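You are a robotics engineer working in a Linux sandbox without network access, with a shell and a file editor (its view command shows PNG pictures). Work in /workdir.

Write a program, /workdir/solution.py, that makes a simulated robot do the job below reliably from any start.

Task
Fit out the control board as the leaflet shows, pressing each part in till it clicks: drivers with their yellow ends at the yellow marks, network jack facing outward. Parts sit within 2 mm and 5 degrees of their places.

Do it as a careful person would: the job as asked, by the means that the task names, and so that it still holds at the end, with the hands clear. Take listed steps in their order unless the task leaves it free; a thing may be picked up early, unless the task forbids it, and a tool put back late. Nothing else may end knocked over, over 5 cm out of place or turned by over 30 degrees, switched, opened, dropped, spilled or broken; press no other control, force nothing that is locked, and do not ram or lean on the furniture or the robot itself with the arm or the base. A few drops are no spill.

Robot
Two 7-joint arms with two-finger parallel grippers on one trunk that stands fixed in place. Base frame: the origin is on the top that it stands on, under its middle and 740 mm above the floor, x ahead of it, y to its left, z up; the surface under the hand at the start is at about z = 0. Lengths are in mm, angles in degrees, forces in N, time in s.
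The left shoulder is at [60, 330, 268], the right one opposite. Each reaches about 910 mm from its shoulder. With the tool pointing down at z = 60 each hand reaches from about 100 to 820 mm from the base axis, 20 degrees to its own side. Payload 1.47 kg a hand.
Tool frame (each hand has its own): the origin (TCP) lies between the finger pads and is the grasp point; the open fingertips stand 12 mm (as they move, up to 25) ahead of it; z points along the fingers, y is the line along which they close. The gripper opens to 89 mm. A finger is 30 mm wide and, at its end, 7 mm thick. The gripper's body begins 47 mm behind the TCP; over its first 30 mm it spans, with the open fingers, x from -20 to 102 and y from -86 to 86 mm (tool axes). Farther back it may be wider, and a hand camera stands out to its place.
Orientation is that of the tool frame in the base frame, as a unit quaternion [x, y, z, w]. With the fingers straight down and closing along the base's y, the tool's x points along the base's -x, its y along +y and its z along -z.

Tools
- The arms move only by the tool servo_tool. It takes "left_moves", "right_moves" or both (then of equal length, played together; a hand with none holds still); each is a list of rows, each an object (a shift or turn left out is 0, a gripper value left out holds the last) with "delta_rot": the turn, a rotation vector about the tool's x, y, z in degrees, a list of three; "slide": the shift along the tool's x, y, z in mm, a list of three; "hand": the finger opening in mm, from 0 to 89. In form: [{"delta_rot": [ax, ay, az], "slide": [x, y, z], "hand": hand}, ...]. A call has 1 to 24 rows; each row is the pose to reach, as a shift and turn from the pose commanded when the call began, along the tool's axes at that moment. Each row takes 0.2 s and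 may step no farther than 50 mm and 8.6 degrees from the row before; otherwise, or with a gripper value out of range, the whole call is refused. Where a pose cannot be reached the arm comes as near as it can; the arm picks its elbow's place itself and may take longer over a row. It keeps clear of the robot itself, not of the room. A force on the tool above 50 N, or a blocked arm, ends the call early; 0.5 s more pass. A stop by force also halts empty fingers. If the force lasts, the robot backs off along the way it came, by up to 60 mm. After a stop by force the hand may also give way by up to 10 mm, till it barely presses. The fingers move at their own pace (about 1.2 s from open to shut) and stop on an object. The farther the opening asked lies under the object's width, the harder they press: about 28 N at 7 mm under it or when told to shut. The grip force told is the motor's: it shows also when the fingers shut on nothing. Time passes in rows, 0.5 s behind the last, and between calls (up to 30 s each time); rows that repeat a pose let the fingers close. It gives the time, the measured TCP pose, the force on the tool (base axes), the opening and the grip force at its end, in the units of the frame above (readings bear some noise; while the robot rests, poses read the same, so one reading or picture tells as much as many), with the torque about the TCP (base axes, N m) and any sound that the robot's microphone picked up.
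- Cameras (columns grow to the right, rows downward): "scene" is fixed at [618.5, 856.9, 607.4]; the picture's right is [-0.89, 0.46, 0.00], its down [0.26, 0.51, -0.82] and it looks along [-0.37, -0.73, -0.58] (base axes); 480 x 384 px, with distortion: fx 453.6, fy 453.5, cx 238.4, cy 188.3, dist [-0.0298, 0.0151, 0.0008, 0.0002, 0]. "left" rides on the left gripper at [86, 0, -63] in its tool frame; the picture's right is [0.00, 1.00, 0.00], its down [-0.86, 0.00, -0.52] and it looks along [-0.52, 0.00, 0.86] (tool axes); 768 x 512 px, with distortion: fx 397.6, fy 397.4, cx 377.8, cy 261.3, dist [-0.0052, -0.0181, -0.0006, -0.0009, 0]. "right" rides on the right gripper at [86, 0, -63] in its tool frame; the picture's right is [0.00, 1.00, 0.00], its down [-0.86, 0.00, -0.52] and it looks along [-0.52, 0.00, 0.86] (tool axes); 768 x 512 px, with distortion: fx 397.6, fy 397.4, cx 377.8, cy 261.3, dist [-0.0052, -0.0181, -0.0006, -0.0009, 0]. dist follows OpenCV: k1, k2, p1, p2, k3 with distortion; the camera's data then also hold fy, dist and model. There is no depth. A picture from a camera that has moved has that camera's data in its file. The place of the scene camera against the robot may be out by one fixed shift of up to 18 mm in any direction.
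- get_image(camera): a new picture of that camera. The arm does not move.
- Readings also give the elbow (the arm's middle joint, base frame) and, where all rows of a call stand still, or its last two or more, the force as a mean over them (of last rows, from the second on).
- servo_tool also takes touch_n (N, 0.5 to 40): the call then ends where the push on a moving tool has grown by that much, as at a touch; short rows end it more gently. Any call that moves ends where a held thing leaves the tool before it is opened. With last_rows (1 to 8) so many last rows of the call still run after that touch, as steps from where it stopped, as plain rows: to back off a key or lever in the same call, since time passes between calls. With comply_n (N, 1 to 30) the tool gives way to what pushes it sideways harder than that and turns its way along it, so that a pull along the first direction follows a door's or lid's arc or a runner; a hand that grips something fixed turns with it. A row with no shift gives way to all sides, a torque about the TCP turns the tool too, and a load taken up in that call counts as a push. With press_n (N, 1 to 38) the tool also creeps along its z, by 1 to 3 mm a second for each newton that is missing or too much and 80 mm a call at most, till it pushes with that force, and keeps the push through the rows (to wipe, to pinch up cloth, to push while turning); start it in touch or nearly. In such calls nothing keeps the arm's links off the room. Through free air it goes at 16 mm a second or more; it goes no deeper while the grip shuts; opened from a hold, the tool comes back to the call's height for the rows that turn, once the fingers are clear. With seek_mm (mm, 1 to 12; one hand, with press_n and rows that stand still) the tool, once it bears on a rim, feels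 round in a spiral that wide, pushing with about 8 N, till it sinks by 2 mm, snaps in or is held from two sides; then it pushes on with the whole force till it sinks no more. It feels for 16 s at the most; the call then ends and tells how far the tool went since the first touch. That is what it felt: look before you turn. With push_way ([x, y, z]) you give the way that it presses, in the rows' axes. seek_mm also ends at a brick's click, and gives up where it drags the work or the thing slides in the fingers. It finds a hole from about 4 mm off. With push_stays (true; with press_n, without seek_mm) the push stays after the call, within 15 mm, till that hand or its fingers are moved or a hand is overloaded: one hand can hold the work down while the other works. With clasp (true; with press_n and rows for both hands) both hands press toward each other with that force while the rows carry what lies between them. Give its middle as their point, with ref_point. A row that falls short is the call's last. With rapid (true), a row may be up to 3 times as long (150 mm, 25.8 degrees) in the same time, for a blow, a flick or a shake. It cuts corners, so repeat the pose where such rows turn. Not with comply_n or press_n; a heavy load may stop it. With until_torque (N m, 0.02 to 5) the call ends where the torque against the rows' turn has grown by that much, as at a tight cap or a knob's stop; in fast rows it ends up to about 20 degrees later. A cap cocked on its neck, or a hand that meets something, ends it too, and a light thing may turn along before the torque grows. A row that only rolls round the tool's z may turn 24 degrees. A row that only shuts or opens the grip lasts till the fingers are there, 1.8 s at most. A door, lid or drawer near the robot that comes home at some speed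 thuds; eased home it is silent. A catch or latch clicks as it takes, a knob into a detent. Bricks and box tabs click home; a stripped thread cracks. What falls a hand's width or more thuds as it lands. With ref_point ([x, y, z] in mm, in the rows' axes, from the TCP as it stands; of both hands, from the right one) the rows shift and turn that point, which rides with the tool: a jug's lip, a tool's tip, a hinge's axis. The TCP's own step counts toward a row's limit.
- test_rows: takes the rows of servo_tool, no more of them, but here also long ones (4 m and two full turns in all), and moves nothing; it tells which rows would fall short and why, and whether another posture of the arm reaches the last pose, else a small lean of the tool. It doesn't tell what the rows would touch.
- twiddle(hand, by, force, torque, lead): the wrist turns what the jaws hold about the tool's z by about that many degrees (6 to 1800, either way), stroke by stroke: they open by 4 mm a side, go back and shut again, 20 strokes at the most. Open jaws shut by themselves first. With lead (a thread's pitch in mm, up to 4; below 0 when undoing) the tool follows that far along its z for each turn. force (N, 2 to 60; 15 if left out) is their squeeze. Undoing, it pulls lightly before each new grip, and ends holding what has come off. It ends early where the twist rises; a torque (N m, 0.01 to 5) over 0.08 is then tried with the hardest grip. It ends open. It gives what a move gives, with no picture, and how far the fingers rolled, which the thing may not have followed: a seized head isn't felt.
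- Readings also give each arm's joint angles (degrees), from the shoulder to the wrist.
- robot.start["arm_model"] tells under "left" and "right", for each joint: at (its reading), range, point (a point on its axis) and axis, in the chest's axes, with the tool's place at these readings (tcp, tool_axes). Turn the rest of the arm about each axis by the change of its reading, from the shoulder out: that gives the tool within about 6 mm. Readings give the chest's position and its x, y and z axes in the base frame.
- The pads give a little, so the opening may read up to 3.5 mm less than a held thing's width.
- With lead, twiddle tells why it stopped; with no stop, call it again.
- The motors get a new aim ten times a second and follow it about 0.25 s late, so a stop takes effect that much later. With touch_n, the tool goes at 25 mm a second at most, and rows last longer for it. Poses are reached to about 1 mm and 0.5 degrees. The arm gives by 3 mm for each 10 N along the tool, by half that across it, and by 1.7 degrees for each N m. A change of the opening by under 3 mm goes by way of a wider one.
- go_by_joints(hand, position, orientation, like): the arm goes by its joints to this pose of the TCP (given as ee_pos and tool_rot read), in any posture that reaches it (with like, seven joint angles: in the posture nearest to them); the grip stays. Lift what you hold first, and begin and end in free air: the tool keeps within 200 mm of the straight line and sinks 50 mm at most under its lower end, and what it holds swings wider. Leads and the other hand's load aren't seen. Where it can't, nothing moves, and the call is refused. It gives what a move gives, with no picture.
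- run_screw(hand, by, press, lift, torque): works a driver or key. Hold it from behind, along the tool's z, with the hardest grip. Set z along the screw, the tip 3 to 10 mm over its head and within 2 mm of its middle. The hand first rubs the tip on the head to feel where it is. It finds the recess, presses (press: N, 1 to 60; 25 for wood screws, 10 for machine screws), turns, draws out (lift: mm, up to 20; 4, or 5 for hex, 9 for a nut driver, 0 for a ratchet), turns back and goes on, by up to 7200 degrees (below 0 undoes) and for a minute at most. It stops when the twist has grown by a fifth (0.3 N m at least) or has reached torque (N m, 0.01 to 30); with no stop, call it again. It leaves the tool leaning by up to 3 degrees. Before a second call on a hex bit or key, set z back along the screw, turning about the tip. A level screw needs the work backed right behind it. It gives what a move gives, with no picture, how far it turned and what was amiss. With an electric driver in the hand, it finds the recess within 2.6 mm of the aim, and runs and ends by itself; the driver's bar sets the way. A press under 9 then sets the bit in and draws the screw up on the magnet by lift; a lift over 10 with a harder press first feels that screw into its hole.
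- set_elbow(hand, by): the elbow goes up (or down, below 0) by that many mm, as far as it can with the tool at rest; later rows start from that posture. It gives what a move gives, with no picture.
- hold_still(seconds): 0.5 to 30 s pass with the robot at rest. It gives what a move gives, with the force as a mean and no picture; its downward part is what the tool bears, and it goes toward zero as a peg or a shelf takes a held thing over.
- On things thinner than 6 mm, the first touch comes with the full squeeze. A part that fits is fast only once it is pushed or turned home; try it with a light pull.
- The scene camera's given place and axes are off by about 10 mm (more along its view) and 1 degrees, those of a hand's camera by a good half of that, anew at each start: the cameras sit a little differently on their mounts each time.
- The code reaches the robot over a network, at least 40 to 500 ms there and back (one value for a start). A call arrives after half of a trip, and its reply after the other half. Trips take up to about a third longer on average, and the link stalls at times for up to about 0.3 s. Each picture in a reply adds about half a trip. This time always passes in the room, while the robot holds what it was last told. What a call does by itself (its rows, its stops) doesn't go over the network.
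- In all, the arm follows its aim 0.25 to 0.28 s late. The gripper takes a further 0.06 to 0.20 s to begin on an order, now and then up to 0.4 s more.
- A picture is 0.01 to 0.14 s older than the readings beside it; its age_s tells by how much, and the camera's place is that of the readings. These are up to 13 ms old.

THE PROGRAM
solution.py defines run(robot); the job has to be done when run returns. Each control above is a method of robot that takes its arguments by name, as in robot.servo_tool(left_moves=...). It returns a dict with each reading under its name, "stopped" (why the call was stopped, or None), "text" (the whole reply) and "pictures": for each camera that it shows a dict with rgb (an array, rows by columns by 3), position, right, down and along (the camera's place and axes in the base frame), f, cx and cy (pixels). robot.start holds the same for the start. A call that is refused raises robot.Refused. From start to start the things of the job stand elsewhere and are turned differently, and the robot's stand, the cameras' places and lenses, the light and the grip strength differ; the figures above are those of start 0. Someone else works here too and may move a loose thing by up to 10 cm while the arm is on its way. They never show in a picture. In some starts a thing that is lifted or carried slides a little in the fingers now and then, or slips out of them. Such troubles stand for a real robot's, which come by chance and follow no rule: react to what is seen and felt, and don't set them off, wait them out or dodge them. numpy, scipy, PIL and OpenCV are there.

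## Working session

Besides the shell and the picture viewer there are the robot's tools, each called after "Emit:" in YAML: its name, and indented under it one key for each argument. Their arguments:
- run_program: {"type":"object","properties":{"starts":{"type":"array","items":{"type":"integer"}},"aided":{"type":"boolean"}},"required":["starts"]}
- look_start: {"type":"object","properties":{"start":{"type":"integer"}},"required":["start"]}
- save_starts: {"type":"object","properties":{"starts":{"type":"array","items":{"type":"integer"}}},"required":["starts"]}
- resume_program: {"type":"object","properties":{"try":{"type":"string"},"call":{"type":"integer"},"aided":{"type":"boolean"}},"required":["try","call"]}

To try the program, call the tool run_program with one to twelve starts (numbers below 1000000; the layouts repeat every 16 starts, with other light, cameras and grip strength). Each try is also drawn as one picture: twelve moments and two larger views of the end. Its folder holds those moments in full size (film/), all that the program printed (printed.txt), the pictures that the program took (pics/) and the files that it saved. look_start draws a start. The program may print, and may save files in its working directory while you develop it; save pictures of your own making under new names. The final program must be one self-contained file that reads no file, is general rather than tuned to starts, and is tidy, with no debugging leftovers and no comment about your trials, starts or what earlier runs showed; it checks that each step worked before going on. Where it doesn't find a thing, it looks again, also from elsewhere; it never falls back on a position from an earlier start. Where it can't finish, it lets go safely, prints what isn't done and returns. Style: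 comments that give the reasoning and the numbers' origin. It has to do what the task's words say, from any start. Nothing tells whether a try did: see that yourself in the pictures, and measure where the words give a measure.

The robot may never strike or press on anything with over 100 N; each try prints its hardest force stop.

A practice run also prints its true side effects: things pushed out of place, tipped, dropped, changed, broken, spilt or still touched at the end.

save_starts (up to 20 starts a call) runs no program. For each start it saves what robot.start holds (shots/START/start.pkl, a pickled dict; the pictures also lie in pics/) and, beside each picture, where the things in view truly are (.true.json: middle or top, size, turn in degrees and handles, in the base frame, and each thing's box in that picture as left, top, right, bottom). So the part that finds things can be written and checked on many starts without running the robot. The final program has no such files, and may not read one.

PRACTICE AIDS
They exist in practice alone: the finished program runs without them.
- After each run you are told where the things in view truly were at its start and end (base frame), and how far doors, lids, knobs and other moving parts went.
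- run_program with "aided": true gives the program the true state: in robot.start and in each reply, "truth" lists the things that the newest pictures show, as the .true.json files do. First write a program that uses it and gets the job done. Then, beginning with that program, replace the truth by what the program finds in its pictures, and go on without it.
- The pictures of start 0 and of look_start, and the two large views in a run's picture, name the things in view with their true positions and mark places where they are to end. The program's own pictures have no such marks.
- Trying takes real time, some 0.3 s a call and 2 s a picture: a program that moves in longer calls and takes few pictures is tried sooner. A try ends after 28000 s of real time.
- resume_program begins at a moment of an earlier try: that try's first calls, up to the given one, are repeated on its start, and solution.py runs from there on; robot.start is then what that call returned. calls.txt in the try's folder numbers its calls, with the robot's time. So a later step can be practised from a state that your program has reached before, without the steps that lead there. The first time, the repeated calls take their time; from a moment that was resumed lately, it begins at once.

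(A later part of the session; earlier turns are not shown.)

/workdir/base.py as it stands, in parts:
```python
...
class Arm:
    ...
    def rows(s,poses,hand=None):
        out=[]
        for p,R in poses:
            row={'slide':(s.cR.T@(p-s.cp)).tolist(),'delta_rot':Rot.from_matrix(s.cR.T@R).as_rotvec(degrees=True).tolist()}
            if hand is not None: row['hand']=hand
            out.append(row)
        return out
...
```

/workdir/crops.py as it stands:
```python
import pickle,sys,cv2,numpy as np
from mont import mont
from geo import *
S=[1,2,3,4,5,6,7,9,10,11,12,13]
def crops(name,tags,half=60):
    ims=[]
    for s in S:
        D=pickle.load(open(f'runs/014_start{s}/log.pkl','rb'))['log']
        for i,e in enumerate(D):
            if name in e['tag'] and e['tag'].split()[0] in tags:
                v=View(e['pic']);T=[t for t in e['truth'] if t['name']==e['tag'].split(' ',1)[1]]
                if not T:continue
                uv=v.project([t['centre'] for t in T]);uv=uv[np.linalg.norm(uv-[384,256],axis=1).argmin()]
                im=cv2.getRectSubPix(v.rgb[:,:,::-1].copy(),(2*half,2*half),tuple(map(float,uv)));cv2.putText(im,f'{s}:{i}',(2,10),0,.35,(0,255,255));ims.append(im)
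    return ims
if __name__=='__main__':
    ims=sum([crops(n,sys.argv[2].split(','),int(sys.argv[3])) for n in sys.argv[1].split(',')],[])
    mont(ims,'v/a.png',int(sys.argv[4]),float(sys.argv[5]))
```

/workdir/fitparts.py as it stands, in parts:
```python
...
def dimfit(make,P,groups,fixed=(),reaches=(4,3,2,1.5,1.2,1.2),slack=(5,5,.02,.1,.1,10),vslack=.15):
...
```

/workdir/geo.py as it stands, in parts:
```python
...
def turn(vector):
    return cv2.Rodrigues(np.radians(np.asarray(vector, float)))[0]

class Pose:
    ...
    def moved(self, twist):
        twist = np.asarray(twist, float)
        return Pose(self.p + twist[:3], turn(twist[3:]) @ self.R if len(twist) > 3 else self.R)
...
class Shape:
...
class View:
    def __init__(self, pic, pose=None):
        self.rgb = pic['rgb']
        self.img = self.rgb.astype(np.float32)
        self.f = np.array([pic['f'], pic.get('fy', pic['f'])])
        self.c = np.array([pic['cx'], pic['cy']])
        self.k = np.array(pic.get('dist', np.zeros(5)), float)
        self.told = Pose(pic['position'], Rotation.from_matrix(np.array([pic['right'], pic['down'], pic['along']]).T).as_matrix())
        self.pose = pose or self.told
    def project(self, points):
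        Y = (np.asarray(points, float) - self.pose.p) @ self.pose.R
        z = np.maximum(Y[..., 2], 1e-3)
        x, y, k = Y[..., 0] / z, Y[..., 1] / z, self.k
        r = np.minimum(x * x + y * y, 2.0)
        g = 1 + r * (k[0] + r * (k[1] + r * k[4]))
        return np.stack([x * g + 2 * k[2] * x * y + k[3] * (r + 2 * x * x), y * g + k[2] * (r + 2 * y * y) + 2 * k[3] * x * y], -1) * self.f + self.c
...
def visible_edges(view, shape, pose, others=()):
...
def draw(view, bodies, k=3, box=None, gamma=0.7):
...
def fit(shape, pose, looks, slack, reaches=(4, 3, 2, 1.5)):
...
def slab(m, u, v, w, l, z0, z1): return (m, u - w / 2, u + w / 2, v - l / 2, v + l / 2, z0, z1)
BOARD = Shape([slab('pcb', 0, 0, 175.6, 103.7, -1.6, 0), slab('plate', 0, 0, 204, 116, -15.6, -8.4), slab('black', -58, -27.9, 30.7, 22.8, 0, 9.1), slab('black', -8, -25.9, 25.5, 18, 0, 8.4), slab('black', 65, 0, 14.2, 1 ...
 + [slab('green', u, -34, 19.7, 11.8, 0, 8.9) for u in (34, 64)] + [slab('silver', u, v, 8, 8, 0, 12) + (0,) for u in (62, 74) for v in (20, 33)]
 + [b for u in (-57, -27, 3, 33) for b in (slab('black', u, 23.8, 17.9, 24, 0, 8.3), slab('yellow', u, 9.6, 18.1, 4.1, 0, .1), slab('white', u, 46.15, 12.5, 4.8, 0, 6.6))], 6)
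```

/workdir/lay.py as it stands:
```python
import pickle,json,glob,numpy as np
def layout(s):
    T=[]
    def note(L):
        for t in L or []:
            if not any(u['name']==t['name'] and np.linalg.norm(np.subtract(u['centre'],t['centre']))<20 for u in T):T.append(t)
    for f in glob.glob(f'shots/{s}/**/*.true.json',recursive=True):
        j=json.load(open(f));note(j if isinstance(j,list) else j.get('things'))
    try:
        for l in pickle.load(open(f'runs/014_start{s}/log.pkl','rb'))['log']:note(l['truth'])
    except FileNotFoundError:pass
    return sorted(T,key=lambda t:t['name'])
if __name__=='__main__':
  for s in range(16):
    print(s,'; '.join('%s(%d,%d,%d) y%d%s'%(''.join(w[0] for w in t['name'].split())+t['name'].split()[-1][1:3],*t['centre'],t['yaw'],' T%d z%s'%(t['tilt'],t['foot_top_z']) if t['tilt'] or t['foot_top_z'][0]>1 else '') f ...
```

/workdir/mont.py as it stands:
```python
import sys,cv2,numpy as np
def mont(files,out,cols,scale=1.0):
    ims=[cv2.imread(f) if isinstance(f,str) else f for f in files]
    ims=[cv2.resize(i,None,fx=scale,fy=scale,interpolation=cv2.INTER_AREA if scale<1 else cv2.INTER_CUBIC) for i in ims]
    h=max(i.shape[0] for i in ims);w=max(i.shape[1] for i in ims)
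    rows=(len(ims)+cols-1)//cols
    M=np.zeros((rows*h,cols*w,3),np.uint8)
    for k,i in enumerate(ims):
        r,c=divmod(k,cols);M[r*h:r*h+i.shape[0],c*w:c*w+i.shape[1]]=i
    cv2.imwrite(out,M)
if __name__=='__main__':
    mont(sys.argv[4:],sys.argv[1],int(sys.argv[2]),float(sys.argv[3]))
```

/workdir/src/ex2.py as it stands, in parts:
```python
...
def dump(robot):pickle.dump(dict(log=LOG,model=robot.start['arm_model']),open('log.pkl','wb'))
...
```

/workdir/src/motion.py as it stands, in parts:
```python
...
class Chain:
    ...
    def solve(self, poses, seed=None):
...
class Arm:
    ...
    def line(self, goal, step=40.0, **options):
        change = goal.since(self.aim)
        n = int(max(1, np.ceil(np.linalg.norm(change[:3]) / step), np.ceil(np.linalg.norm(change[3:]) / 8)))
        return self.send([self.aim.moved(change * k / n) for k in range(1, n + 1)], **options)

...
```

View /workdir/v/b.png

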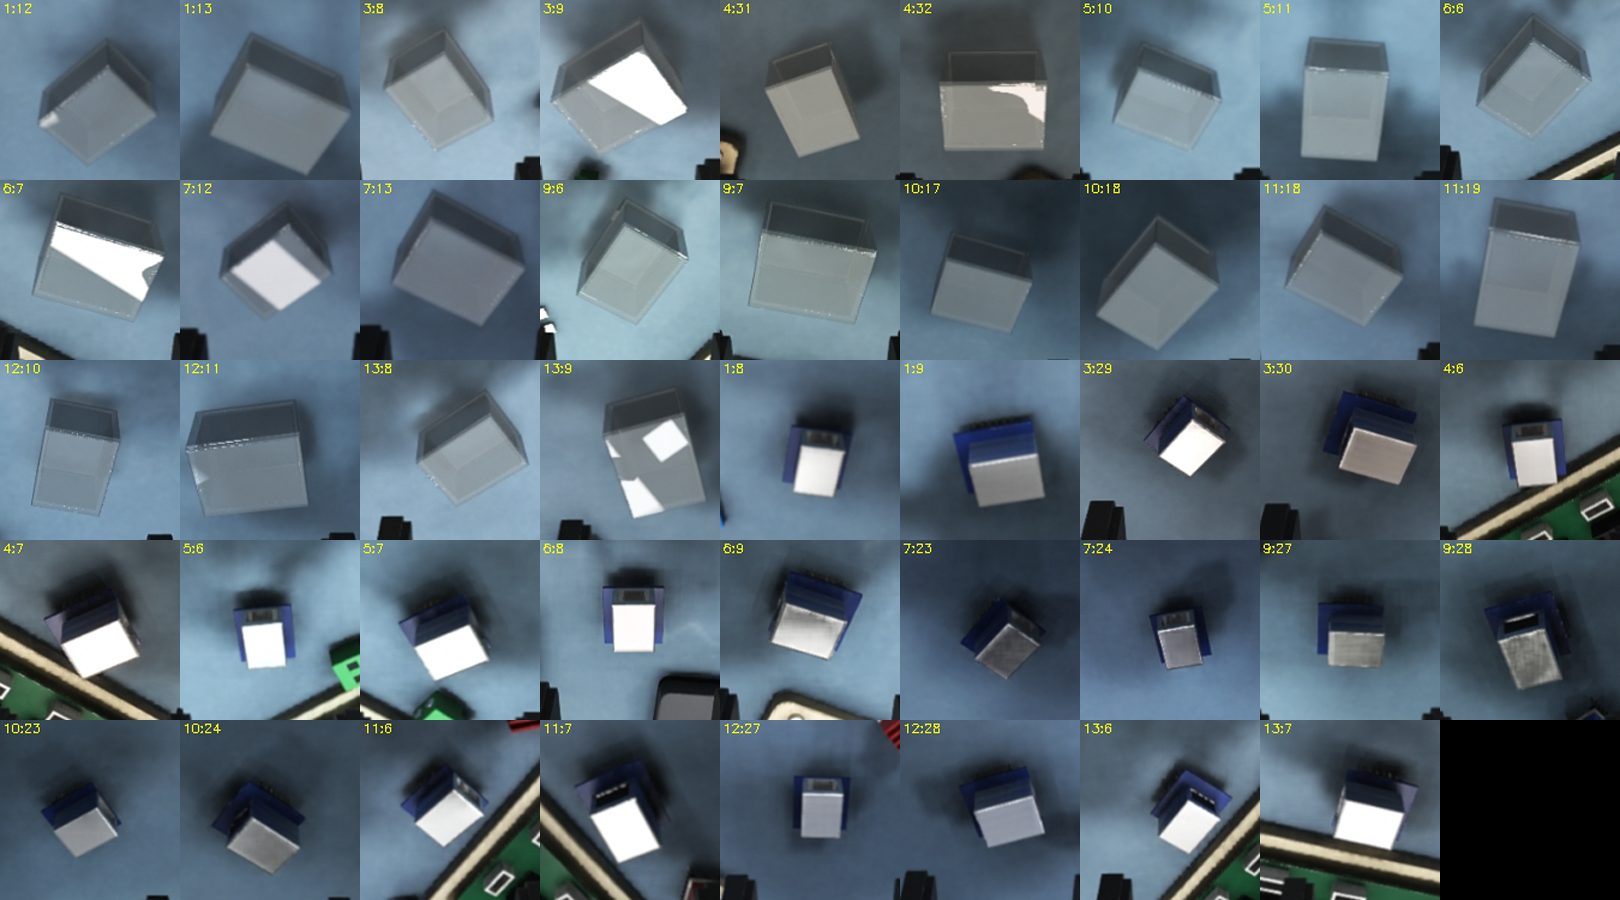

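View /workdir/v/a.png

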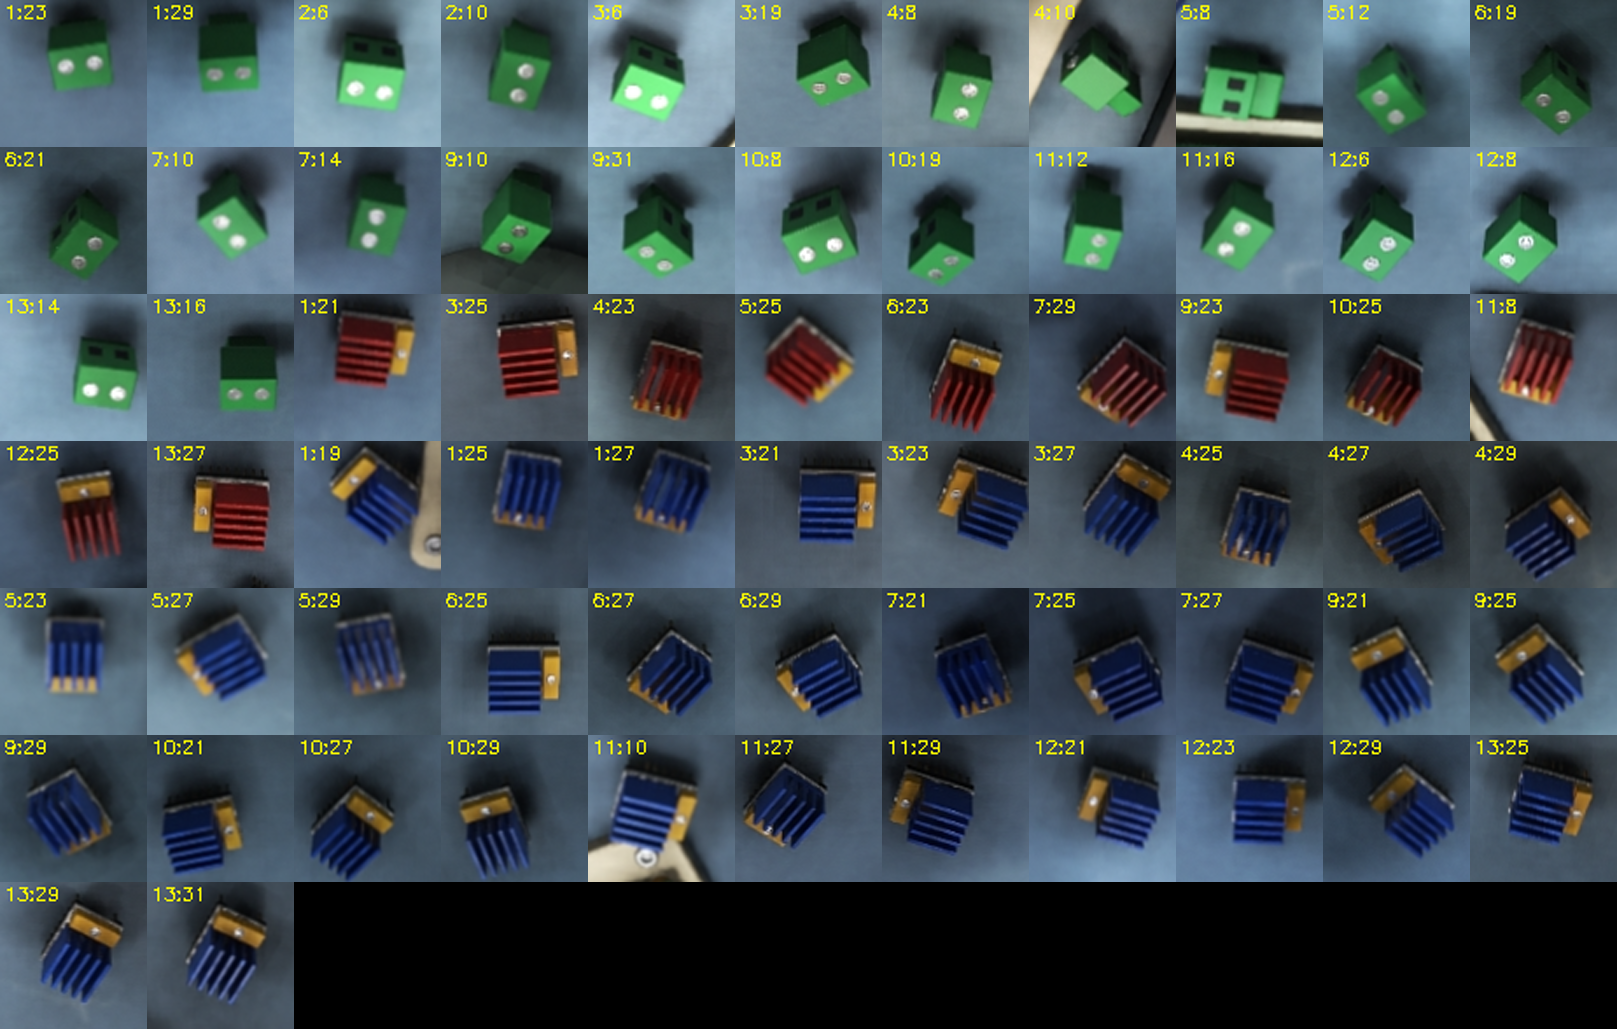

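```bash
cd /workdir && cat > cal14.py <<'E'
from geo import *
import pickle,sys
from scipy.optimize import least_squares
np.set_printoptions(precision=2,suppress=True,linewidth=170)
def coarse(v,B):
    best=None
    im=v.img;G=sum(cv2.GaussianBlur(np.abs(cv2.Sobel(im,-1,*o)).sum(2),(0,0),1.5) for o in ((1,0),(0,1)));G=np.sqrt(G)
    idx=visible_edges(v,BOARD,B)
    for dz in (-12,-8,-4,0,4,8,12):
        uv=v.project(B(BOARD.mids[idx])+v.pose.R[:,2]*dz)
        for dx in range(-24,25,2):
            for dy in range(-24,25,2):
                q=np.clip(np.round(uv+[dx,dy]).astype(int),0,[767,511]);s=G[q[:,1],q[:,0]].mean()
                if best is None or s>best[0]:best=(s,dx,dy,dz)
    _,dx,dy,dz=best;d=(B.p-v.pose.p)@v.pose.R[:,2]
    return B.moved(v.pose.R@[dx*d/v.f[0],dy*d/v.f[0],dz])
OUT={}
for s in [1,2,3,4,5,6,7,9,10,11,12,13]:
  D=pickle.load(open(f'runs/014_start{s}/log.pkl','rb'));xy=(283,149) if s in(5,7,11,13) else (353.6,219.6)
  for side in ('left','right'):
    O=[];B=Pose([*xy,15.6],turn([0,0,-135]));qs=[]
    for e in D['log']:
        if e['tag']!='board' or e['side']!=side:continue
        v=View(e['pic']);p,q,info,rows=fit(BOARD,coarse(v,B),[(v,[])],[10,10,10,2,2,2],(6,5,4,3,2,1.5));qs.append(q)
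        if q<.4:continue
        _,d,g,idx,uv,n=rows[0];m=(np.abs(d)<.8)&(g>8);O.append((v,BOARD.mids[idx[m]],uv[m],n[m]))
    if not O:print(s,side,'none',qs);continue
    sig=np.r_[[8]*3,[1]*3,[5,5,1e-3,1e-3,1e-3,2]];sv=np.array([1,1,1,.3,.3,.3])*.15
    def res(x):
        c=x[:len(sig)]*sig;dv=x[len(sig):].reshape(-1,6)*sv;out=[]
        for (v,X,uv,n),d in zip(O,dv):
            v.pose=v.told*Pose(c[:3]+d[:3],turn(c[3:6]+d[3:]))
            out.append(((v.project(B.moved(c[6:12])(X))-uv)*n).sum(1)/.5)
        return np.r_[np.concatenate(out),x]
    r=least_squares(res,np.zeros(len(sig)+6*len(O)),max_nfev=15);c=r.x[:len(sig)]*sig;dv=r.x[len(sig):].reshape(-1,6)*sv
    print(s,side,np.array(qs),'mount',c[:6],'B',B.moved(c[6:12]).p[:2],round(c[11],2),'dv',np.abs(dv).max(0))
    OUT[s,side]=c[:6];OUT[s]=B.moved(c[6:12]).p[:2]
pickle.dump(OUT,open('cal14.pkl','wb'))
E
time python3 cal14.py
```

```text
1 left [0.77 0.79 0.84] mount [-2.15  5.39  0.78 -0.38 -0.12 -0.17] B [353.57 219.54] 0.33 dv [0.13 0.04 0.15 0.03 0.03 0.04]
1 right [0.74 0.8  0.72] mount [-0.1  -3.19  9.25  0.5  -0.72  1.29] B [353.88 219.03] -0.89 dv [0.09 0.14 0.1  0.04 0.07 0.08]
2 left none []
2 right [0.81 0.82 0.81] mount [-0.93  1.56  6.16 -0.29 -0.08  0.45] B [354.17 219.43] -0.62 dv [0.17 0.1  0.13 0.07 0.08 0.04]
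3 left [0.86 0.86 0.85] mount [-4.62  2.66  5.04 -0.67 -0.75  0.  ] B [353.43 220.2 ] 0.19 dv [0.07 0.06 0.23 0.03 0.05 0.03]
3 right [0.83 0.89 0.84] mount [2.94 1.16 4.47 0.21 0.25 0.42] B [353.77 219.  ] -0.34 dv [0.06 0.13 0.18 0.01 0.02 0.03]
4 left [0.89 0.82 0.88] mount [-2.5  -4.2  -6.55 -0.08  0.25 -0.54] B [353.24 219.8 ] 0.21 dv [0.02 0.05 0.12 0.   0.03 0.01]
4 right [0.85 0.86 0.89] mount [-0.44 -1.77  2.53 -0.17 -0.26  0.28] B [353.29 219.78] -0.23 dv [0.08 0.1  0.2  0.02 0.   0.02]
5 left [0.67 0.63 0.69] mount [ 0.27  4.42  0.29  0.79 -0.02  0.43] B [282.45 149.19] -0.81 dv [0.04 0.05 0.08 0.05 0.06 0.07]
5 right [0.84 0.81 0.78] mount [ 2.31 -3.73 -4.23 -0.04 -0.18  0.19] B [282.36 149.17] -0.43 dv [0.1  0.15 0.06 0.06 0.06 0.04]
6 left [0.88 0.86 0.86] mount [-3.89 -2.1  -4.36  0.35  0.18  0.24] B [353.54 219.48] 0.16 dv [0.03 0.07 0.05 0.06 0.06 0.03]
6 right [0.86 0.85 0.88] mount [ 2.11  2.11  5.08 -0.5  -0.72  1.45] B [355.07 217.99] -1.93 dv [0.22 0.06 0.56 0.05 0.1  0.07]
7 left [0.87 0.82 0.86] mount [-5.02 -5.02  3.21 -0.28  0.05 -0.8 ] B [282.71 148.75] -0.0 dv [0.02 0.07 0.05 0.06 0.05 0.07]
7 right [0.71 0.73 0.72] mount [-0.74  2.65  0.04 -0.29 -0.46  1.18] B [282.11 149.55] -0.69 dv [0.08 0.12 0.1  0.06 0.07 0.07]
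9 left [0.86 0.85 0.83] mount [ 1.2  -2.77  1.07 -0.23 -0.2   0.03] B [353.3 219.7] 0.36 dv [0.03 0.07 0.08 0.07 0.05 0.03]
9 right [0.87 0.86 0.86] mount [ 0.86  2.22  7.43 -0.39 -0.37  0.29] B [353.21 219.12] -0.4 dv [0.13 0.16 0.13 0.07 0.04 0.02]
10 left [0.87 0.84 0.83] mount [ 4.47 -6.18 -9.2  -0.3   0.07 -0.32] B [352.98 219.84] 0.47 dv [0.04 0.06 0.19 0.03 0.03 0.05]
10 right [0.87 0.88 0.86] mount [-3.83 -1.62 13.3  -0.01  0.06 -0.38] B [353.76 220.2 ] -0.31 dv [0.11 0.22 0.08 0.04 0.02 0.05]
11 left [0.91 0.88 0.89] mount [ 8.56 -0.31 -4.63 -0.29 -0.54  0.32] B [282.93 148.84] 0.27 dv [0.12 0.15 0.13 0.01 0.07 0.04]
11 right [0.76 0.82 0.83] mount [ 5.23 -0.45  7.33 -0.28 -0.78  0.87] B [282.76 149.6 ] -0.72 dv [0.12 0.18 0.28 0.03 0.05 0.05]
12 left [0.82 0.82 0.83] mount [ -3.89   0.1  -10.5   -0.28  -0.29   0.26] B [353.2  219.56] 0.34 dv [0.03 0.02 0.06 0.03 0.04 0.03]
12 right [0.87 0.9  0.88] mount [ 8.08 -4.45  6.05 -0.62 -0.57  0.42] B [353.93 219.47] -0.43 dv [0.08 0.12 0.08 0.06 0.04 0.01]
13 left [0.92 0.85 0.89] mount [-1.62  2.68 -1.45  0.01 -0.16 -0.6 ] B [282.6  148.97] -0.02 dv [0.01 0.03 0.08 0.04 0.03 0.03]
13 right [0.85 0.83 0.89] mount [-6.32  0.43 -3.82  0.19 -0.54  1.03] B [282.32 148.9 ] -0.56 dv [0.1  0.12 0.24 0.04 0.05 0.03]
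real	0m13.211s
user	0m16.357s
sys	0m0.147s
```

```bash
cd /workdir
cat > src/g.py <<'E'
import numpy as np, cv2
from functools import cache, cached_property
from itertools import product
from scipy.spatial.transform import Rotation

UP = np.array([0.0, 0.0, 1.0])


def unit(v):
    v = np.asarray(v, float)
    return v / np.linalg.norm(v, axis=-1, keepdims=True)


def turn(vector):
    return Rotation.from_rotvec(vector, degrees=True).as_matrix()


class Pose:
    def __init__(self, p=(0, 0, 0), R=np.eye(3)):
        self.p, self.R = np.array(p, float), np.array(R, float)

    def __mul__(self, other):
        return Pose(self.p + self.R @ other.p, self.R @ other.R)

    def __call__(self, points):
        return np.asarray(points, float) @ self.R.T + self.p

    def inv(self):
        return Pose(-self.R.T @ self.p, self.R.T)

    def moved(self, change):
        return Pose(self.p + change[:3], turn(change[3:]) @ self.R if len(change) > 3 else self.R)

    def since(self, other):
        return np.r_[self.p - other.p, Rotation.from_matrix(self.R @ other.R.T).as_rotvec(degrees=True)]

    def __repr__(self):
        return '%s %s' % (np.round(self.p, 1), np.round(Rotation.from_matrix(self.R).as_euler('ZYX', degrees=True), 1))


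def block(x0, x1, y0, y1, z0, z1, radius=0.0):
    lo, hi = np.array([x0, y0, z0], float), np.array([x1, y1, z1], float)
    return np.r_[(lo + hi) / 2, np.eye(3).ravel(), np.abs(hi - lo) / 2, radius]


def rod(a, b, radius):
    a, b = np.asarray(a, float), np.asarray(b, float)
    return np.r_[(a + b) / 2, np.linalg.svd([b - a])[2].ravel(), np.linalg.norm(b - a) / 2, 0, 0, radius]


def carried(solids, R, p):
    solids = np.asarray(solids, float).reshape(-1, 16)
    Rt = np.swapaxes(R, -1, -2)
    out = np.empty(Rt.shape[:-2] + solids.shape)
    out[..., :3] = solids[:, :3] @ Rt + np.asarray(p)[..., None, :]
    out[..., 3:12] = (solids[:, 3:12].reshape(-1, 3) @ Rt).reshape(out.shape[:-1] + (9,))
    out[..., 12:] = solids[:, 12:]
    return out


def cast(solids, origin, rays):
    """Depth, solid and face (0..2) that each ray meets first."""
    depth, which, face = np.full(len(rays), np.inf), np.full(len(rays), -1), np.zeros(len(rays), int)
    if not len(rays):
        return depth, which, face
    to, half = solids[:, :3] - origin, solids[:, 12:15] + solids[:, 15:]
    far, size = np.linalg.norm(to, axis=1), np.linalg.norm(half, axis=1)
    cone = np.where(far > size, np.arcsin(np.minimum(size / far, 1)), np.pi)
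    middle = unit(rays.sum(0))
    spread = np.arccos(np.clip((rays @ middle).min(), -1, 1))
    for k in np.flatnonzero(np.arccos(np.clip(to @ middle / far, -1, 1)) <= cone + spread):
        i = np.flatnonzero(rays @ to[k] >= far[k] * np.cos(cone[k]))
        axes = solids[k, 3:12].reshape(3, 3)
        pace = 1 / (axes @ rays[i].T + 1e-12)
        mid, reach = (axes @ to[k])[:, None] * pace, half[k, :, None] * np.abs(pace)
        enter = mid - reach
        near = enter.max(0)
        hit = (near < (mid + reach).min(0)) & (near > 0) & (near < depth[i])
        i = i[hit]
        depth[i], which[i], face[i] = near[hit], k, enter[:, hit].argmax(0)
    return depth, which, face


class View:
    def __init__(self, picture, mount=Pose()):
        self.rgb = picture['rgb']
        self.lens = (picture['f'], picture.get('fy', picture['f']), picture['cx'], picture['cy'], *picture.get('dist', [0] * 5))
        axes = np.array([picture['right'], picture['down'], picture['along']]).T
        self.told = Pose(picture['position'], Rotation.from_matrix(axes).as_matrix())
        self.pose = self.told * mount
        self.last = np.array(self.rgb.shape[1::-1]) - 1

    def project(self, points):
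        fx, fy, cx, cy, k1, k2, p1, p2, k3 = self.lens
        local = (np.asarray(points) - self.pose.p) @ self.pose.R
        z = np.maximum(local[..., 2], 1e-3)
        x, y = local[..., 0] / z, local[..., 1] / z
        r = np.minimum(x * x + y * y, 2.0)
        gain = 1 + r * (k1 + r * (k2 + r * k3)) + 2 * (p1 * y + p2 * x)
        return np.stack([(x * gain + p2 * r) * fx + cx, (y * gain + p1 * r) * fy + cy], -1)

    def rays(self, pixels):
        return undistort(self.lens, pixels) @ self.pose.R.T

    def on_level(self, pixels, z):
        rays = self.rays(pixels)
        return self.pose.p + rays * ((z - self.pose.p[2]) / rays[:, 2])[:, None]

    def inside(self, pixels, margin=0):
        return ((pixels > margin) & (pixels < self.last - margin)).all(-1)


def undistort(lens, pixels):
    fx, fy, cx, cy, *dist = lens
    flat = cv2.undistortPoints(np.asarray(pixels, float).reshape(-1, 1, 2), np.array([[fx, 0, cx], [0, fy, cy], [0, 0, 1]]), np.array(dist, float))
    return unit(np.c_[flat[:, 0], np.ones(len(flat))])
E
cat > cal14b.py <<'E'
from geo import *
import pickle,sys
np.set_printoptions(precision=2,suppress=True,linewidth=170)
C=pickle.load(open('cal14.pkl','rb'));OUT={}
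for s in [1,2,3,4,5,6,7,9,10,11,12,13]:
  D=pickle.load(open(f'runs/014_start{s}/log.pkl','rb'))['log'];B=Pose([*C[s],15.6],turn([0,0,-135]))
  M={k:Pose(C[s,k][:3],turn(C[s,k][3:])) if (s,k) in C else Pose() for k in('left','right')}
  O=[]
  for e in D:
    v=View(e['pic']);v.pose=v.told*M[e['side']]
    if v.inside(v.project(B(BOARD.mids)),5).mean()<.75:continue
    p,q,info,rows=fit(BOARD,B,[(v,[])],[5,5,5,1,1,2],(6,4,3,2,1.5))
    if q>.55:O.append((e['side'],v,p,info))
  for it in range(3):
    H=np.zeros((18,18));g=np.zeros(18);R=[]
    for side,v,p,info in O:
        k=0 if side=='left' else 6;cam=v.told*M[side];seen=cam*v.pose.inv()*p;r=seen.since(B)
        J=np.zeros((6,18));J[:,12:]=-np.eye(6)
        J[:3,k:k+3]=cam.R;J[3:,k+3:k+6]=cam.R;J[:3,k+3:k+6]=np.radians(np.cross(cam.R.T,seen.p-cam.p).T)
        W=np.linalg.inv(np.linalg.inv(info)*4+np.diag([.15,.15,.2,.04,.04,.04])**2);m=r@W@r;R.append(r);W=W/(1+m/20*(it>0))
        H+=J.T@W@J;g-=J.T@W@r
    sig=np.r_[[8]*3,[1]*3,[8]*3,[1]*3,50,50,.01,.001,.001,10];x=np.linalg.solve(H+np.diag(sig**-2),g)
    for side,k in(('left',0),('right',6)):M[side]=M[side]*Pose(x[k:k+3],turn(x[k+3:k+6]))
    B=B.moved(x[12:])
  print(s,len(O),B,M['left'].since(Pose()),M['right'].since(Pose()),np.array(R).std(0))
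  OUT[s]=dict(B=(B.p,B.R),**{k:(m.p,m.R) for k,m in M.items()})
pickle.dump(OUT,open('cal14b.pkl','wb'))
E
time python3 cal14b.py
```

```text
1 13 [353.66 219.38  15.6 ] [-135.06    0.      0.  ] [-1.87  5.98  0.75 -0.26 -0.2   0.17] [-2.27 -2.84  9.34  0.58 -0.21  0.63] [0.2  0.18 0.35 0.27 0.18 0.08]
2 6 [354.07 219.49  15.6 ] [-135.07    0.      0.  ] [0. 0. 0. 0. 0. 0.] [-2.22  1.73  6.27 -0.26  0.25 -0.01] [0.22 0.27 0.38 0.19 0.18 0.02]
3 16 [353.44 219.65  15.6 ] [-134.98    0.     -0.  ] [-4.33  3.37  5.05 -0.52 -0.79  0.11] [1.5  1.58 4.65 0.27 0.53 0.13] [0.21 0.4  0.36 0.17 0.14 0.05]
4 14 [353.14 219.74  15.6 ] [-135.07    0.      0.  ] [-2.38 -3.67 -6.65  0.02  0.23 -0.3 ] [-0.73 -1.74  2.55 -0.19 -0.2   0.16] [0.21 0.27 0.54 0.12 0.13 0.05]
5 16 [282.69 148.47  15.6 ] [-135.05   -0.      0.  ] [-1.83  4.43  0.54  0.77  0.46 -0.18] [ 1.57 -3.54 -4.29 -0.03  0.02 -0.13] [0.2  0.22 0.42 0.15 0.17 0.05]
6 18 [353.63 218.94  15.6 ] [-134.99    0.      0.  ] [-3.81 -1.88 -4.49  0.41  0.2   0.42] [-2.14  2.58  5.2  -0.45  0.25 -0.21] [0.3  0.42 0.45 0.1  0.09 0.09]
7 15 [282.59 148.66  15.6 ] [-134.98    0.      0.  ] [-5.42 -4.61  3.21 -0.21  0.14 -0.79] [-2.67  2.68  0.24 -0.29 -0.03  0.57] [0.18 0.15 0.24 0.21 0.15 0.06]
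9 16 [353.33 219.07  15.6 ] [-135.03    0.      0.  ] [ 1.7  -2.09  1.13 -0.09 -0.28  0.41] [-0.15  2.81  7.48 -0.26 -0.1  -0.02] [0.22 0.21 0.37 0.15 0.13 0.06]
10 11 [353.48 220.15  15.6 ] [-135.02    0.     -0.  ] [ 5.16 -5.86 -9.57 -0.17 -0.1   0.04] [-4.03 -1.6  13.46 -0.01  0.12 -0.61] [0.36 0.38 0.47 0.13 0.13 0.08]
11 13 [282.98 148.93  15.6 ] [-134.92    0.      0.  ] [ 8.87 -0.08 -4.53 -0.24 -0.61  0.46] [ 3.41 -0.44  7.52 -0.32 -0.37  0.2 ] [0.29 0.22 0.33 0.16 0.14 0.07]
12 14 [353.62 219.31  15.6 ] [-135.02    0.      0.  ] [ -3.4    0.07 -10.33  -0.27  -0.38   0.62] [ 7.18 -4.2   6.19 -0.56 -0.37  0.11] [0.3  0.34 0.41 0.14 0.1  0.04]
13 15 [282.51 148.44  15.6 ] [-134.98   -0.      0.  ] [-1.89  3.36 -1.54  0.12 -0.06 -0.64] [-8.08  0.73 -3.7   0.21 -0.16  0.57] [0.15 0.27 0.36 0.13 0.12 0.05]
real	0m11.002s
user	0m10.456s
sys	0m0.417s
```

```bash
cd /workdir && cat > data.py <<'E'
import pickle,numpy as np
S=[1,2,3,4,5,6,7,9,10,11,12,13]
def load(s,G):
    C=pickle.load(open('/workdir/cal14b.pkl','rb'))[s];D=pickle.load(open(f'/workdir/runs/014_start{s}/log.pkl','rb'))['log']
    for e in D:
        v=e['view']=G.View(e['pic']);v.pose=v.told*G.Pose(*C[e['side']])
    return D,G.Pose(*C['B'])
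E
cat > avg.py <<'E'
import geo as G
from geo import *
from data import *
k=8;us=np.arange(-105,105,1/k);vs=np.arange(60,-60,-1/k);acc=0;n=0
z=8.4
for s in S:
    D,B=load(s,G)
    for e in D:
        v=e['view']
        if e['tag']!='board':continue
        X=B(np.stack(np.broadcast_arrays(us[None],vs[:,None],z),-1));uv=v.project(X).astype(np.float32)
        im=cv2.remap(v.rgb[:,:,::-1].copy(),uv[...,0],uv[...,1],cv2.INTER_CUBIC).astype(np.float32);acc=acc+np.sqrt(im/255);n+=1
im=(acc/n*290).clip(0,255).astype(np.uint8)
for u in range(-100,101,10):cv2.line(im,((u+105)*k,0),((u+105)*k,8),(0,0,255));cv2.putText(im,str(u),((u+105)*k-12,20),0,.4,(0,0,255))
for v in range(-50,51,10):cv2.line(im,(0,(60-v)*k),(8,(60-v)*k),(0,0,255));cv2.putText(im,str(v),(10,(60-v)*k+4),0,.4,(0,0,255))
cv2.imwrite('v/a.png',im)
g=acc.mean(2)/n
def prof(name,u0,u1,v0,v1,axis):
    a=g[int((60-v1)*k):int((60-v0)*k),int((u0+105)*k):int((u1+105)*k)].mean(axis);d=np.gradient(a)*k
    c=(u0+np.arange(len(a))/k) if axis==0 else (v1-np.arange(len(a))/k)
    print(name,[(round(c[i],2),round(float(d[i]),3)) for i in range(1,len(a)-1) if abs(d[i])>.012 and abs(d[i])>=abs(d[i-1]) and abs(d[i])>abs(d[i+1])])
np.set_printoptions(legacy='1.25')
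prof('holder u',-78,-38,-32,-24,0);prof('holder v',-69,-67,-43,-13,1);prof('net u',-25,10,-29,-23,0);prof('net v',-12,-4,-39,-13,1);prof('term u',20,78,-35,-33,0);prof('term v',32,36,-43,-25,1);prof('drv u',-70,46,20,28,0);prof('drv v',-29,-25,8,40,1)
E
python3 avg.py
```

```text
holder u [(-77.38, 0.034), (-75.75, -0.013), (-73.62, -0.216), (-72.38, 0.095), (-70.38, -0.12), (-70.0, -0.133), (-68.12, 0.08), (-67.12, -0.065), (-66.12, 0.116), (-50.12, -0.125), (-49.75, -0.126), (-48.88, 0.056), (-47.62, 0.012), (-46.0, 0.121), (-43.75, -0.117), (-42.62, 0.139), (-39.62, 0.045)]
holder v [(-13.75, -0.037), (-14.12, -0.038), (-16.0, -0.125), (-17.62, 0.132), (-19.38, -0.113), (-21.12, -0.026), (-33.88, -0.047), (-36.5, 0.122), (-38.38, -0.111), (-39.38, 0.189), (-41.88, 0.045)]
net u [(-24.38, -0.02), (-23.38, -0.035), (-23.0, -0.035), (-21.62, -0.068), (-21.12, -0.071), (-20.12, -0.028), (-18.62, -0.074), (-16.38, 0.125), (0.0, -0.101), (1.5, -0.078), (3.0, 0.079), (4.5, 0.082), (6.25, 0.048)]
net v [(-13.88, -0.048), (-14.25, -0.052), (-15.0, -0.025), (-16.12, -0.041), (-17.38, 0.103), (-34.0, -0.05), (-34.88, 0.078), (-37.12, 0.04), (-38.38, 0.023)]
term u [(20.38, -0.015), (21.75, -0.03), (22.12, -0.031), (24.0, 0.23), (27.25, -0.234), (28.75, 0.027), (35.25, -0.015), (38.62, -0.012), (40.62, 0.208), (44.0, -0.16), (50.5, -0.02), (52.75, -0.031), (54.12, 0.219), (57.25, -0.22), (58.88, 0.03), (66.5, -0.013), (70.5, 0.208), (74.0, -0.14), (76.0, 0.024), (77.38, 0.016)]
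term v [(-26.38, -0.029), (-28.0, 0.221), (-30.0, -0.173), (-34.5, -0.034), (-36.38, -0.04), (-37.88, 0.266), (-40.0, -0.098), (-42.25, 0.028)]
drv u [(-66.12, -0.088), (-65.38, -0.07), (-65.0, -0.073), (-61.5, 0.115), (-52.62, -0.111), (-51.12, -0.056), (-49.38, 0.071), (-44.5, 0.055), (-39.75, -0.015), (-37.88, -0.027), (-36.25, -0.063), (-35.0, -0.059), (-34.5, -0.062), (-31.62, 0.114), (-22.5, -0.108), (-19.62, 0.079), (-15.75, 0.068), (-10.38, -0.014), (-9.12, -0.021), (-7.38, -0.04), (-5.25, -0.075), (-4.5, -0.069), (-2.62, 0.09), (-1.5, 0.096), (7.5, -0.109), (10.0, 0.088), (11.25, 0.037), (13.25, 0.053), (19.12, -0.025), (19.5, -0.026), (21.5, -0.034), (25.62, -0.08), (27.12, 0.072), (28.62, 0.085), (37.5, -0.094), (40.12, 0.054), (41.88, 0.104)]
drv v [(39.0, -0.038), (36.88, -0.043), (35.12, 0.086), (13.62, -0.025), (12.62, 0.084), (11.0, 0.082), (9.5, -0.017)]
```

View /workdir/v/a.png

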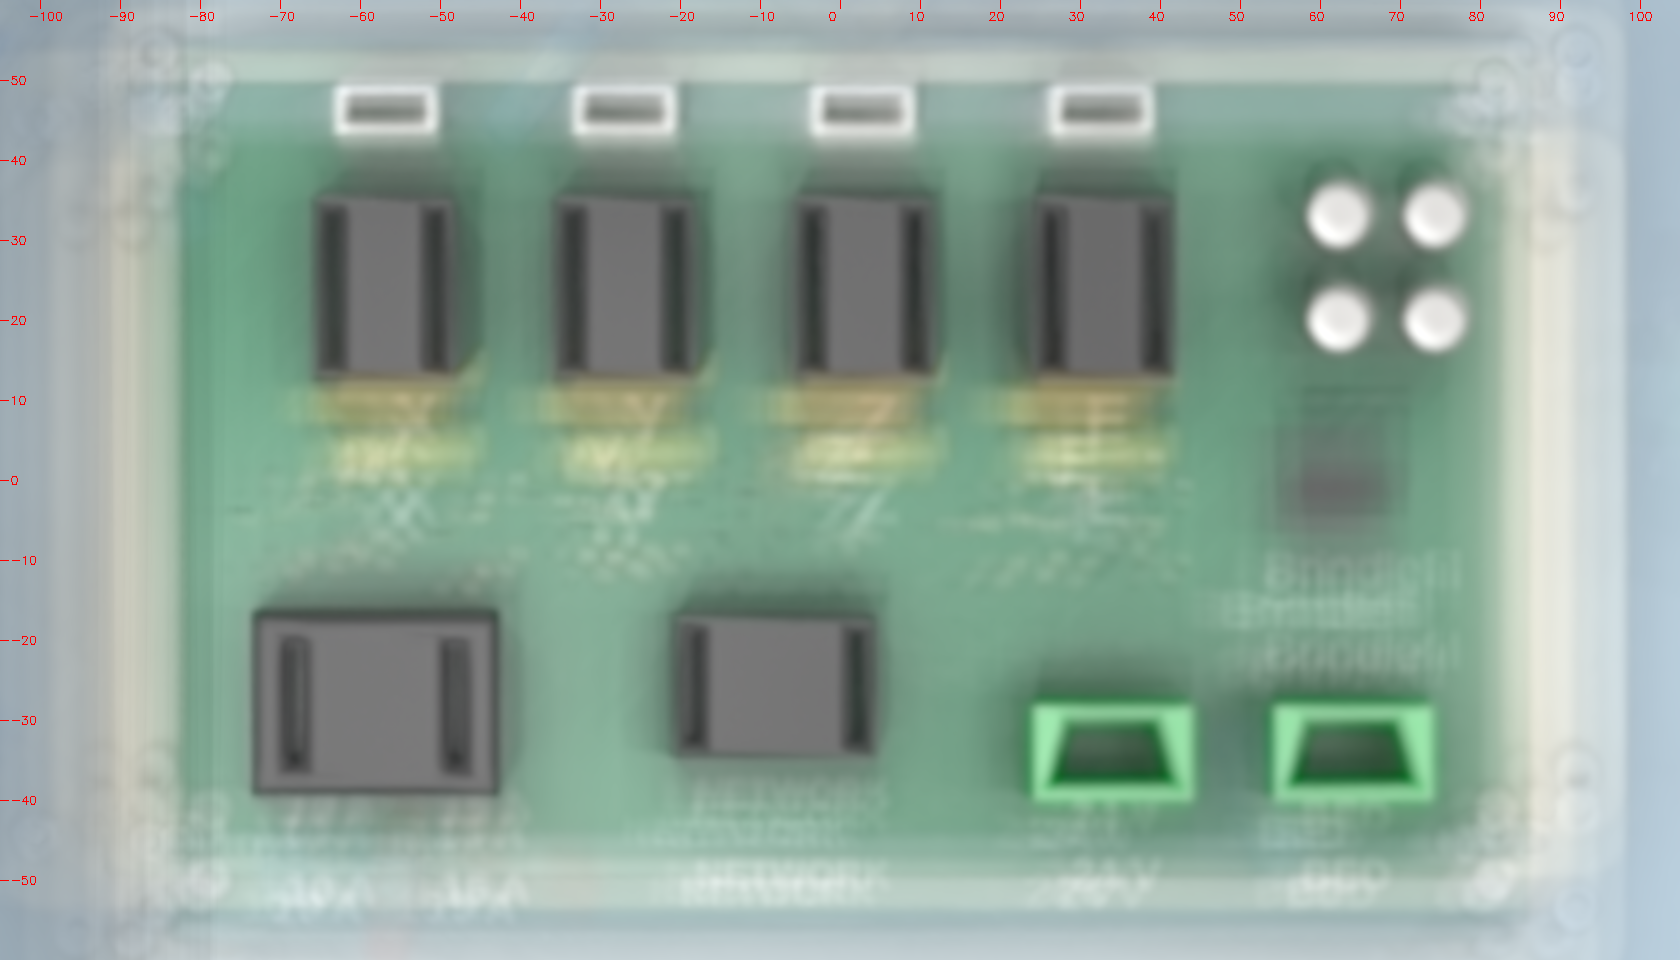

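```bash
cd /workdir && cat > fp2.py <<'E'
import geo as G
from geo import *
from data import *
from fitparts import dimfit,driver,fuse
from mont import mont
import sys
def net(P):
    b=[slab('navy',0,0,P['w'],P['l'],P['z0'],P['z1']),('silver',-P['jw']/2,P['jw']/2,P['j0'],P['j1'],P['z1'],P['H'])]
    return Shape(b,3)
def term(P):
    b=[slab('green',0,0,P['w'],P['l'],P['z0'],P['H']),slab('green',0,P['py'],P['pw'],P['pl'],0,P['z0'])]
    b+=[('black',x-P['hw']/2,x+P['hw']/2,-P['l']/2-.05,-P['l']/2+1,P['h0'],P['h1']) for x in(-P['hx'],P['hx'])]
    b+=[slab('silver',x,P['sy'],P['sw'],P['sw'],P['H']-1,P['sh']) for x in(-P['sx'],P['sx'])]
    return Shape(b,3)
def cover(P):return Shape([slab('grey',0,0,P['w'],P['l'],0,P['H'])],4)
def rack(P):return Shape([slab('grey',0,0,P['w'],P['l'],0,P['H'])],6)
K={'driver':(driver,dict(w=15.3,l=20.4,z0=8.5,z1=10.1,yw=14,y0=-10,y1=-5.8,yh=13.5,hw=14,h0=-4.5,h1=9.7,hb=12,ft=1.2,H=21.6)),
'network':(net,dict(w=24,l=26,z0=8.5,z1=10.3,jw=16,j0=-13.2,j1=7.6,H=23.6)),
'terminal':(term,dict(w=16,l=12.9,z0=8.6,H=22,py=0,pw=13,pl=7,hx=4,hw=4,h0=11,h1=15.5,sx=4,sy=0,sw=4,sh=22.2)),
'cover':(cover,dict(w=36,l=28,H=26)),'rack':(rack,dict(w=92,l=96,H=13)),
'e fuse':(fuse,dict(t=4,w=18.5,z0=6.6,z1=16.6,ct=4.8,cw=19,H=19,bw=5.2,by=4.67))}
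name=sys.argv[1];mk,P=K[name];groups=[]
for s in S:
    D,B=load(s,G);seen=[]
    for e in D:
        for t in e['truth']:
            if name not in t['name'] or any(np.linalg.norm(np.subtract(t['centre'],c))<10 for c in seen):continue
            seen.append(t['centre']);c=np.array(t['centre'])
            vs=[f['view'] for f in D if any(u['name']==t['name'] and np.linalg.norm(u['centre']-c)<2 for u in f['truth']) and np.linalg.norm(f['view'].pose.p-c)<(240 if name!='rack' else 330) and f['view'].inside(uv:=f['view'].project(c),60) and uv[1]<300]
            if len(vs)<2:continue
            if name=='e fuse':
                if t['tilt']!=88 or c[2]>3:continue
                H=[Pose([*c[:2],2.3],turn([0,0,t['yaw']+a])@turn([0,88,0]))*Pose([0,0,-9.5]) for a in(0,90,180,270)]
            elif t['tilt']:
                if name!='terminal':continue
                H=[Pose(c,turn([0,0,t['yaw']+a])@turn(r))*Pose([0,0,-11]) for a in(0,90,180,270) for r in ([[-90,0,0]] if c[2]<7.5 else [[0,90,0],[0,-90,0]])]
            else:H=[Pose([*c[:2],0],turn([0,0,t['yaw']]))]
            F=[fit(mk(P),h,[(v,[]) for v in vs],[1,1,.1,.01,.01,2],(3,2,1.5))[:2] for h in H];ps,q=max(F,key=lambda f:f[1])
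            if q>.5:groups+=[[ps,vs[:3]]]*1
            if t['tilt']==90:print(s,ps,q)
groups=groups[:20];print(len(groups))
import io,contextlib
o=io.StringIO()
with contextlib.redirect_stdout(o):Sh=dimfit(mk,P,groups,('H',) if name=='e fuse' else (),reaches=(3,2,1.5,1.2,1.2),slack=(5,5,.05,.1,.1,10) if name!='e fuse' else (5,5,.1,1,1,10))
print(o.getvalue().split('}')[0])
cv2.imwrite(f'v/f_{name[:2]}.png',np.zeros((1,1)));mont([draw(g[1][0],[(Sh,g[0])],250) for g in groups[-12:]] ,f'v/f_{name[:2]}.png',6)
E
for k in driver network terminal cover rack "e fuse"; do python3 fp2.py "$k"; done; python3 mont.py v/a.png 1 1 v/f_te.png v/f_ne.png
```

```text
20
0.1951495115237224 {'w': 15.4, 'l': 20.42, 'z0': 8.4, 'z1': 8.6, 'yw': 13.81, 'y0': -10.02, 'y1': -5.65, 'yh': 14.17, 'hw': 13.94, 'h0': -4.41, 'h1': 9.7, 'hb': 9.89, 'ft': 1.15, 'H': 21.73
11
0.2556207843204494 {'w': 24.11, 'l': 25.88, 'z0': 9.5, 'z1': 9.87, 'jw': 15.52, 'j0': -12.93, 'j1': 7.85, 'H': 23.21
4 [270.31 120.28   8.  ] [-156.19  -90.     22.08] 0.3258426966292135
5 [328.28  98.43   6.9 ] [-51.   0. -90.] 0.5667351129363449
20
0.19369596174205161 {'w': 15.69, 'l': 12.61, 'z0': 7.61, 'H': 21.41, 'py': -0.17, 'pw': 14.57, 'pl': 7.04, 'hx': 3.82, 'hw': 3.94, 'h0': 10.56, 'h1': 15.41, 'sx': 3.81, 'sy': 1.01, 'sw': 3.84, 'sh': 21.81
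5
0.23324498961653822 {'w': 35.51, 'l': 27.28, 'H': 25.51
10
0.13356553903534657 {'w': 91.51, 'l': 95.4, 'H': 12.68
7
0.1581726471184146 {'t': 3.98, 'w': 18.36, 'z0': 6.7, 'z1': 17.11, 'ct': 4.7, 'cw': 18.93, 'bw': 5.21, 'by': 4.63[ WARN:0@4.544] global loadsave.cpp:1063 imwrite_ Unsupported depth image for selected encoder is fallbacked to CV_8U.
[ WARN:0@1.051] global loadsave.cpp:1063 imwrite_ Unsupported depth image for selected encoder is fallbacked to CV_8U.
[ WARN:0@1.906] global loadsave.cpp:1063 imwrite_ Unsupported depth image for selected encoder is fallbacked to CV_8U.
[ WARN:0@0.786] global loadsave.cpp:1063 imwrite_ Unsupported depth image for selected encoder is fallbacked to CV_8U.
[ WARN:0@0.992] global loadsave.cpp:1063 imwrite_ Unsupported depth image for selected encoder is fallbacked to CV_8U.
[ WARN:0@1.279] global loadsave.cpp:1063 imwrite_ Unsupported depth image for selected encoder is fallbacked to CV_8U.
```

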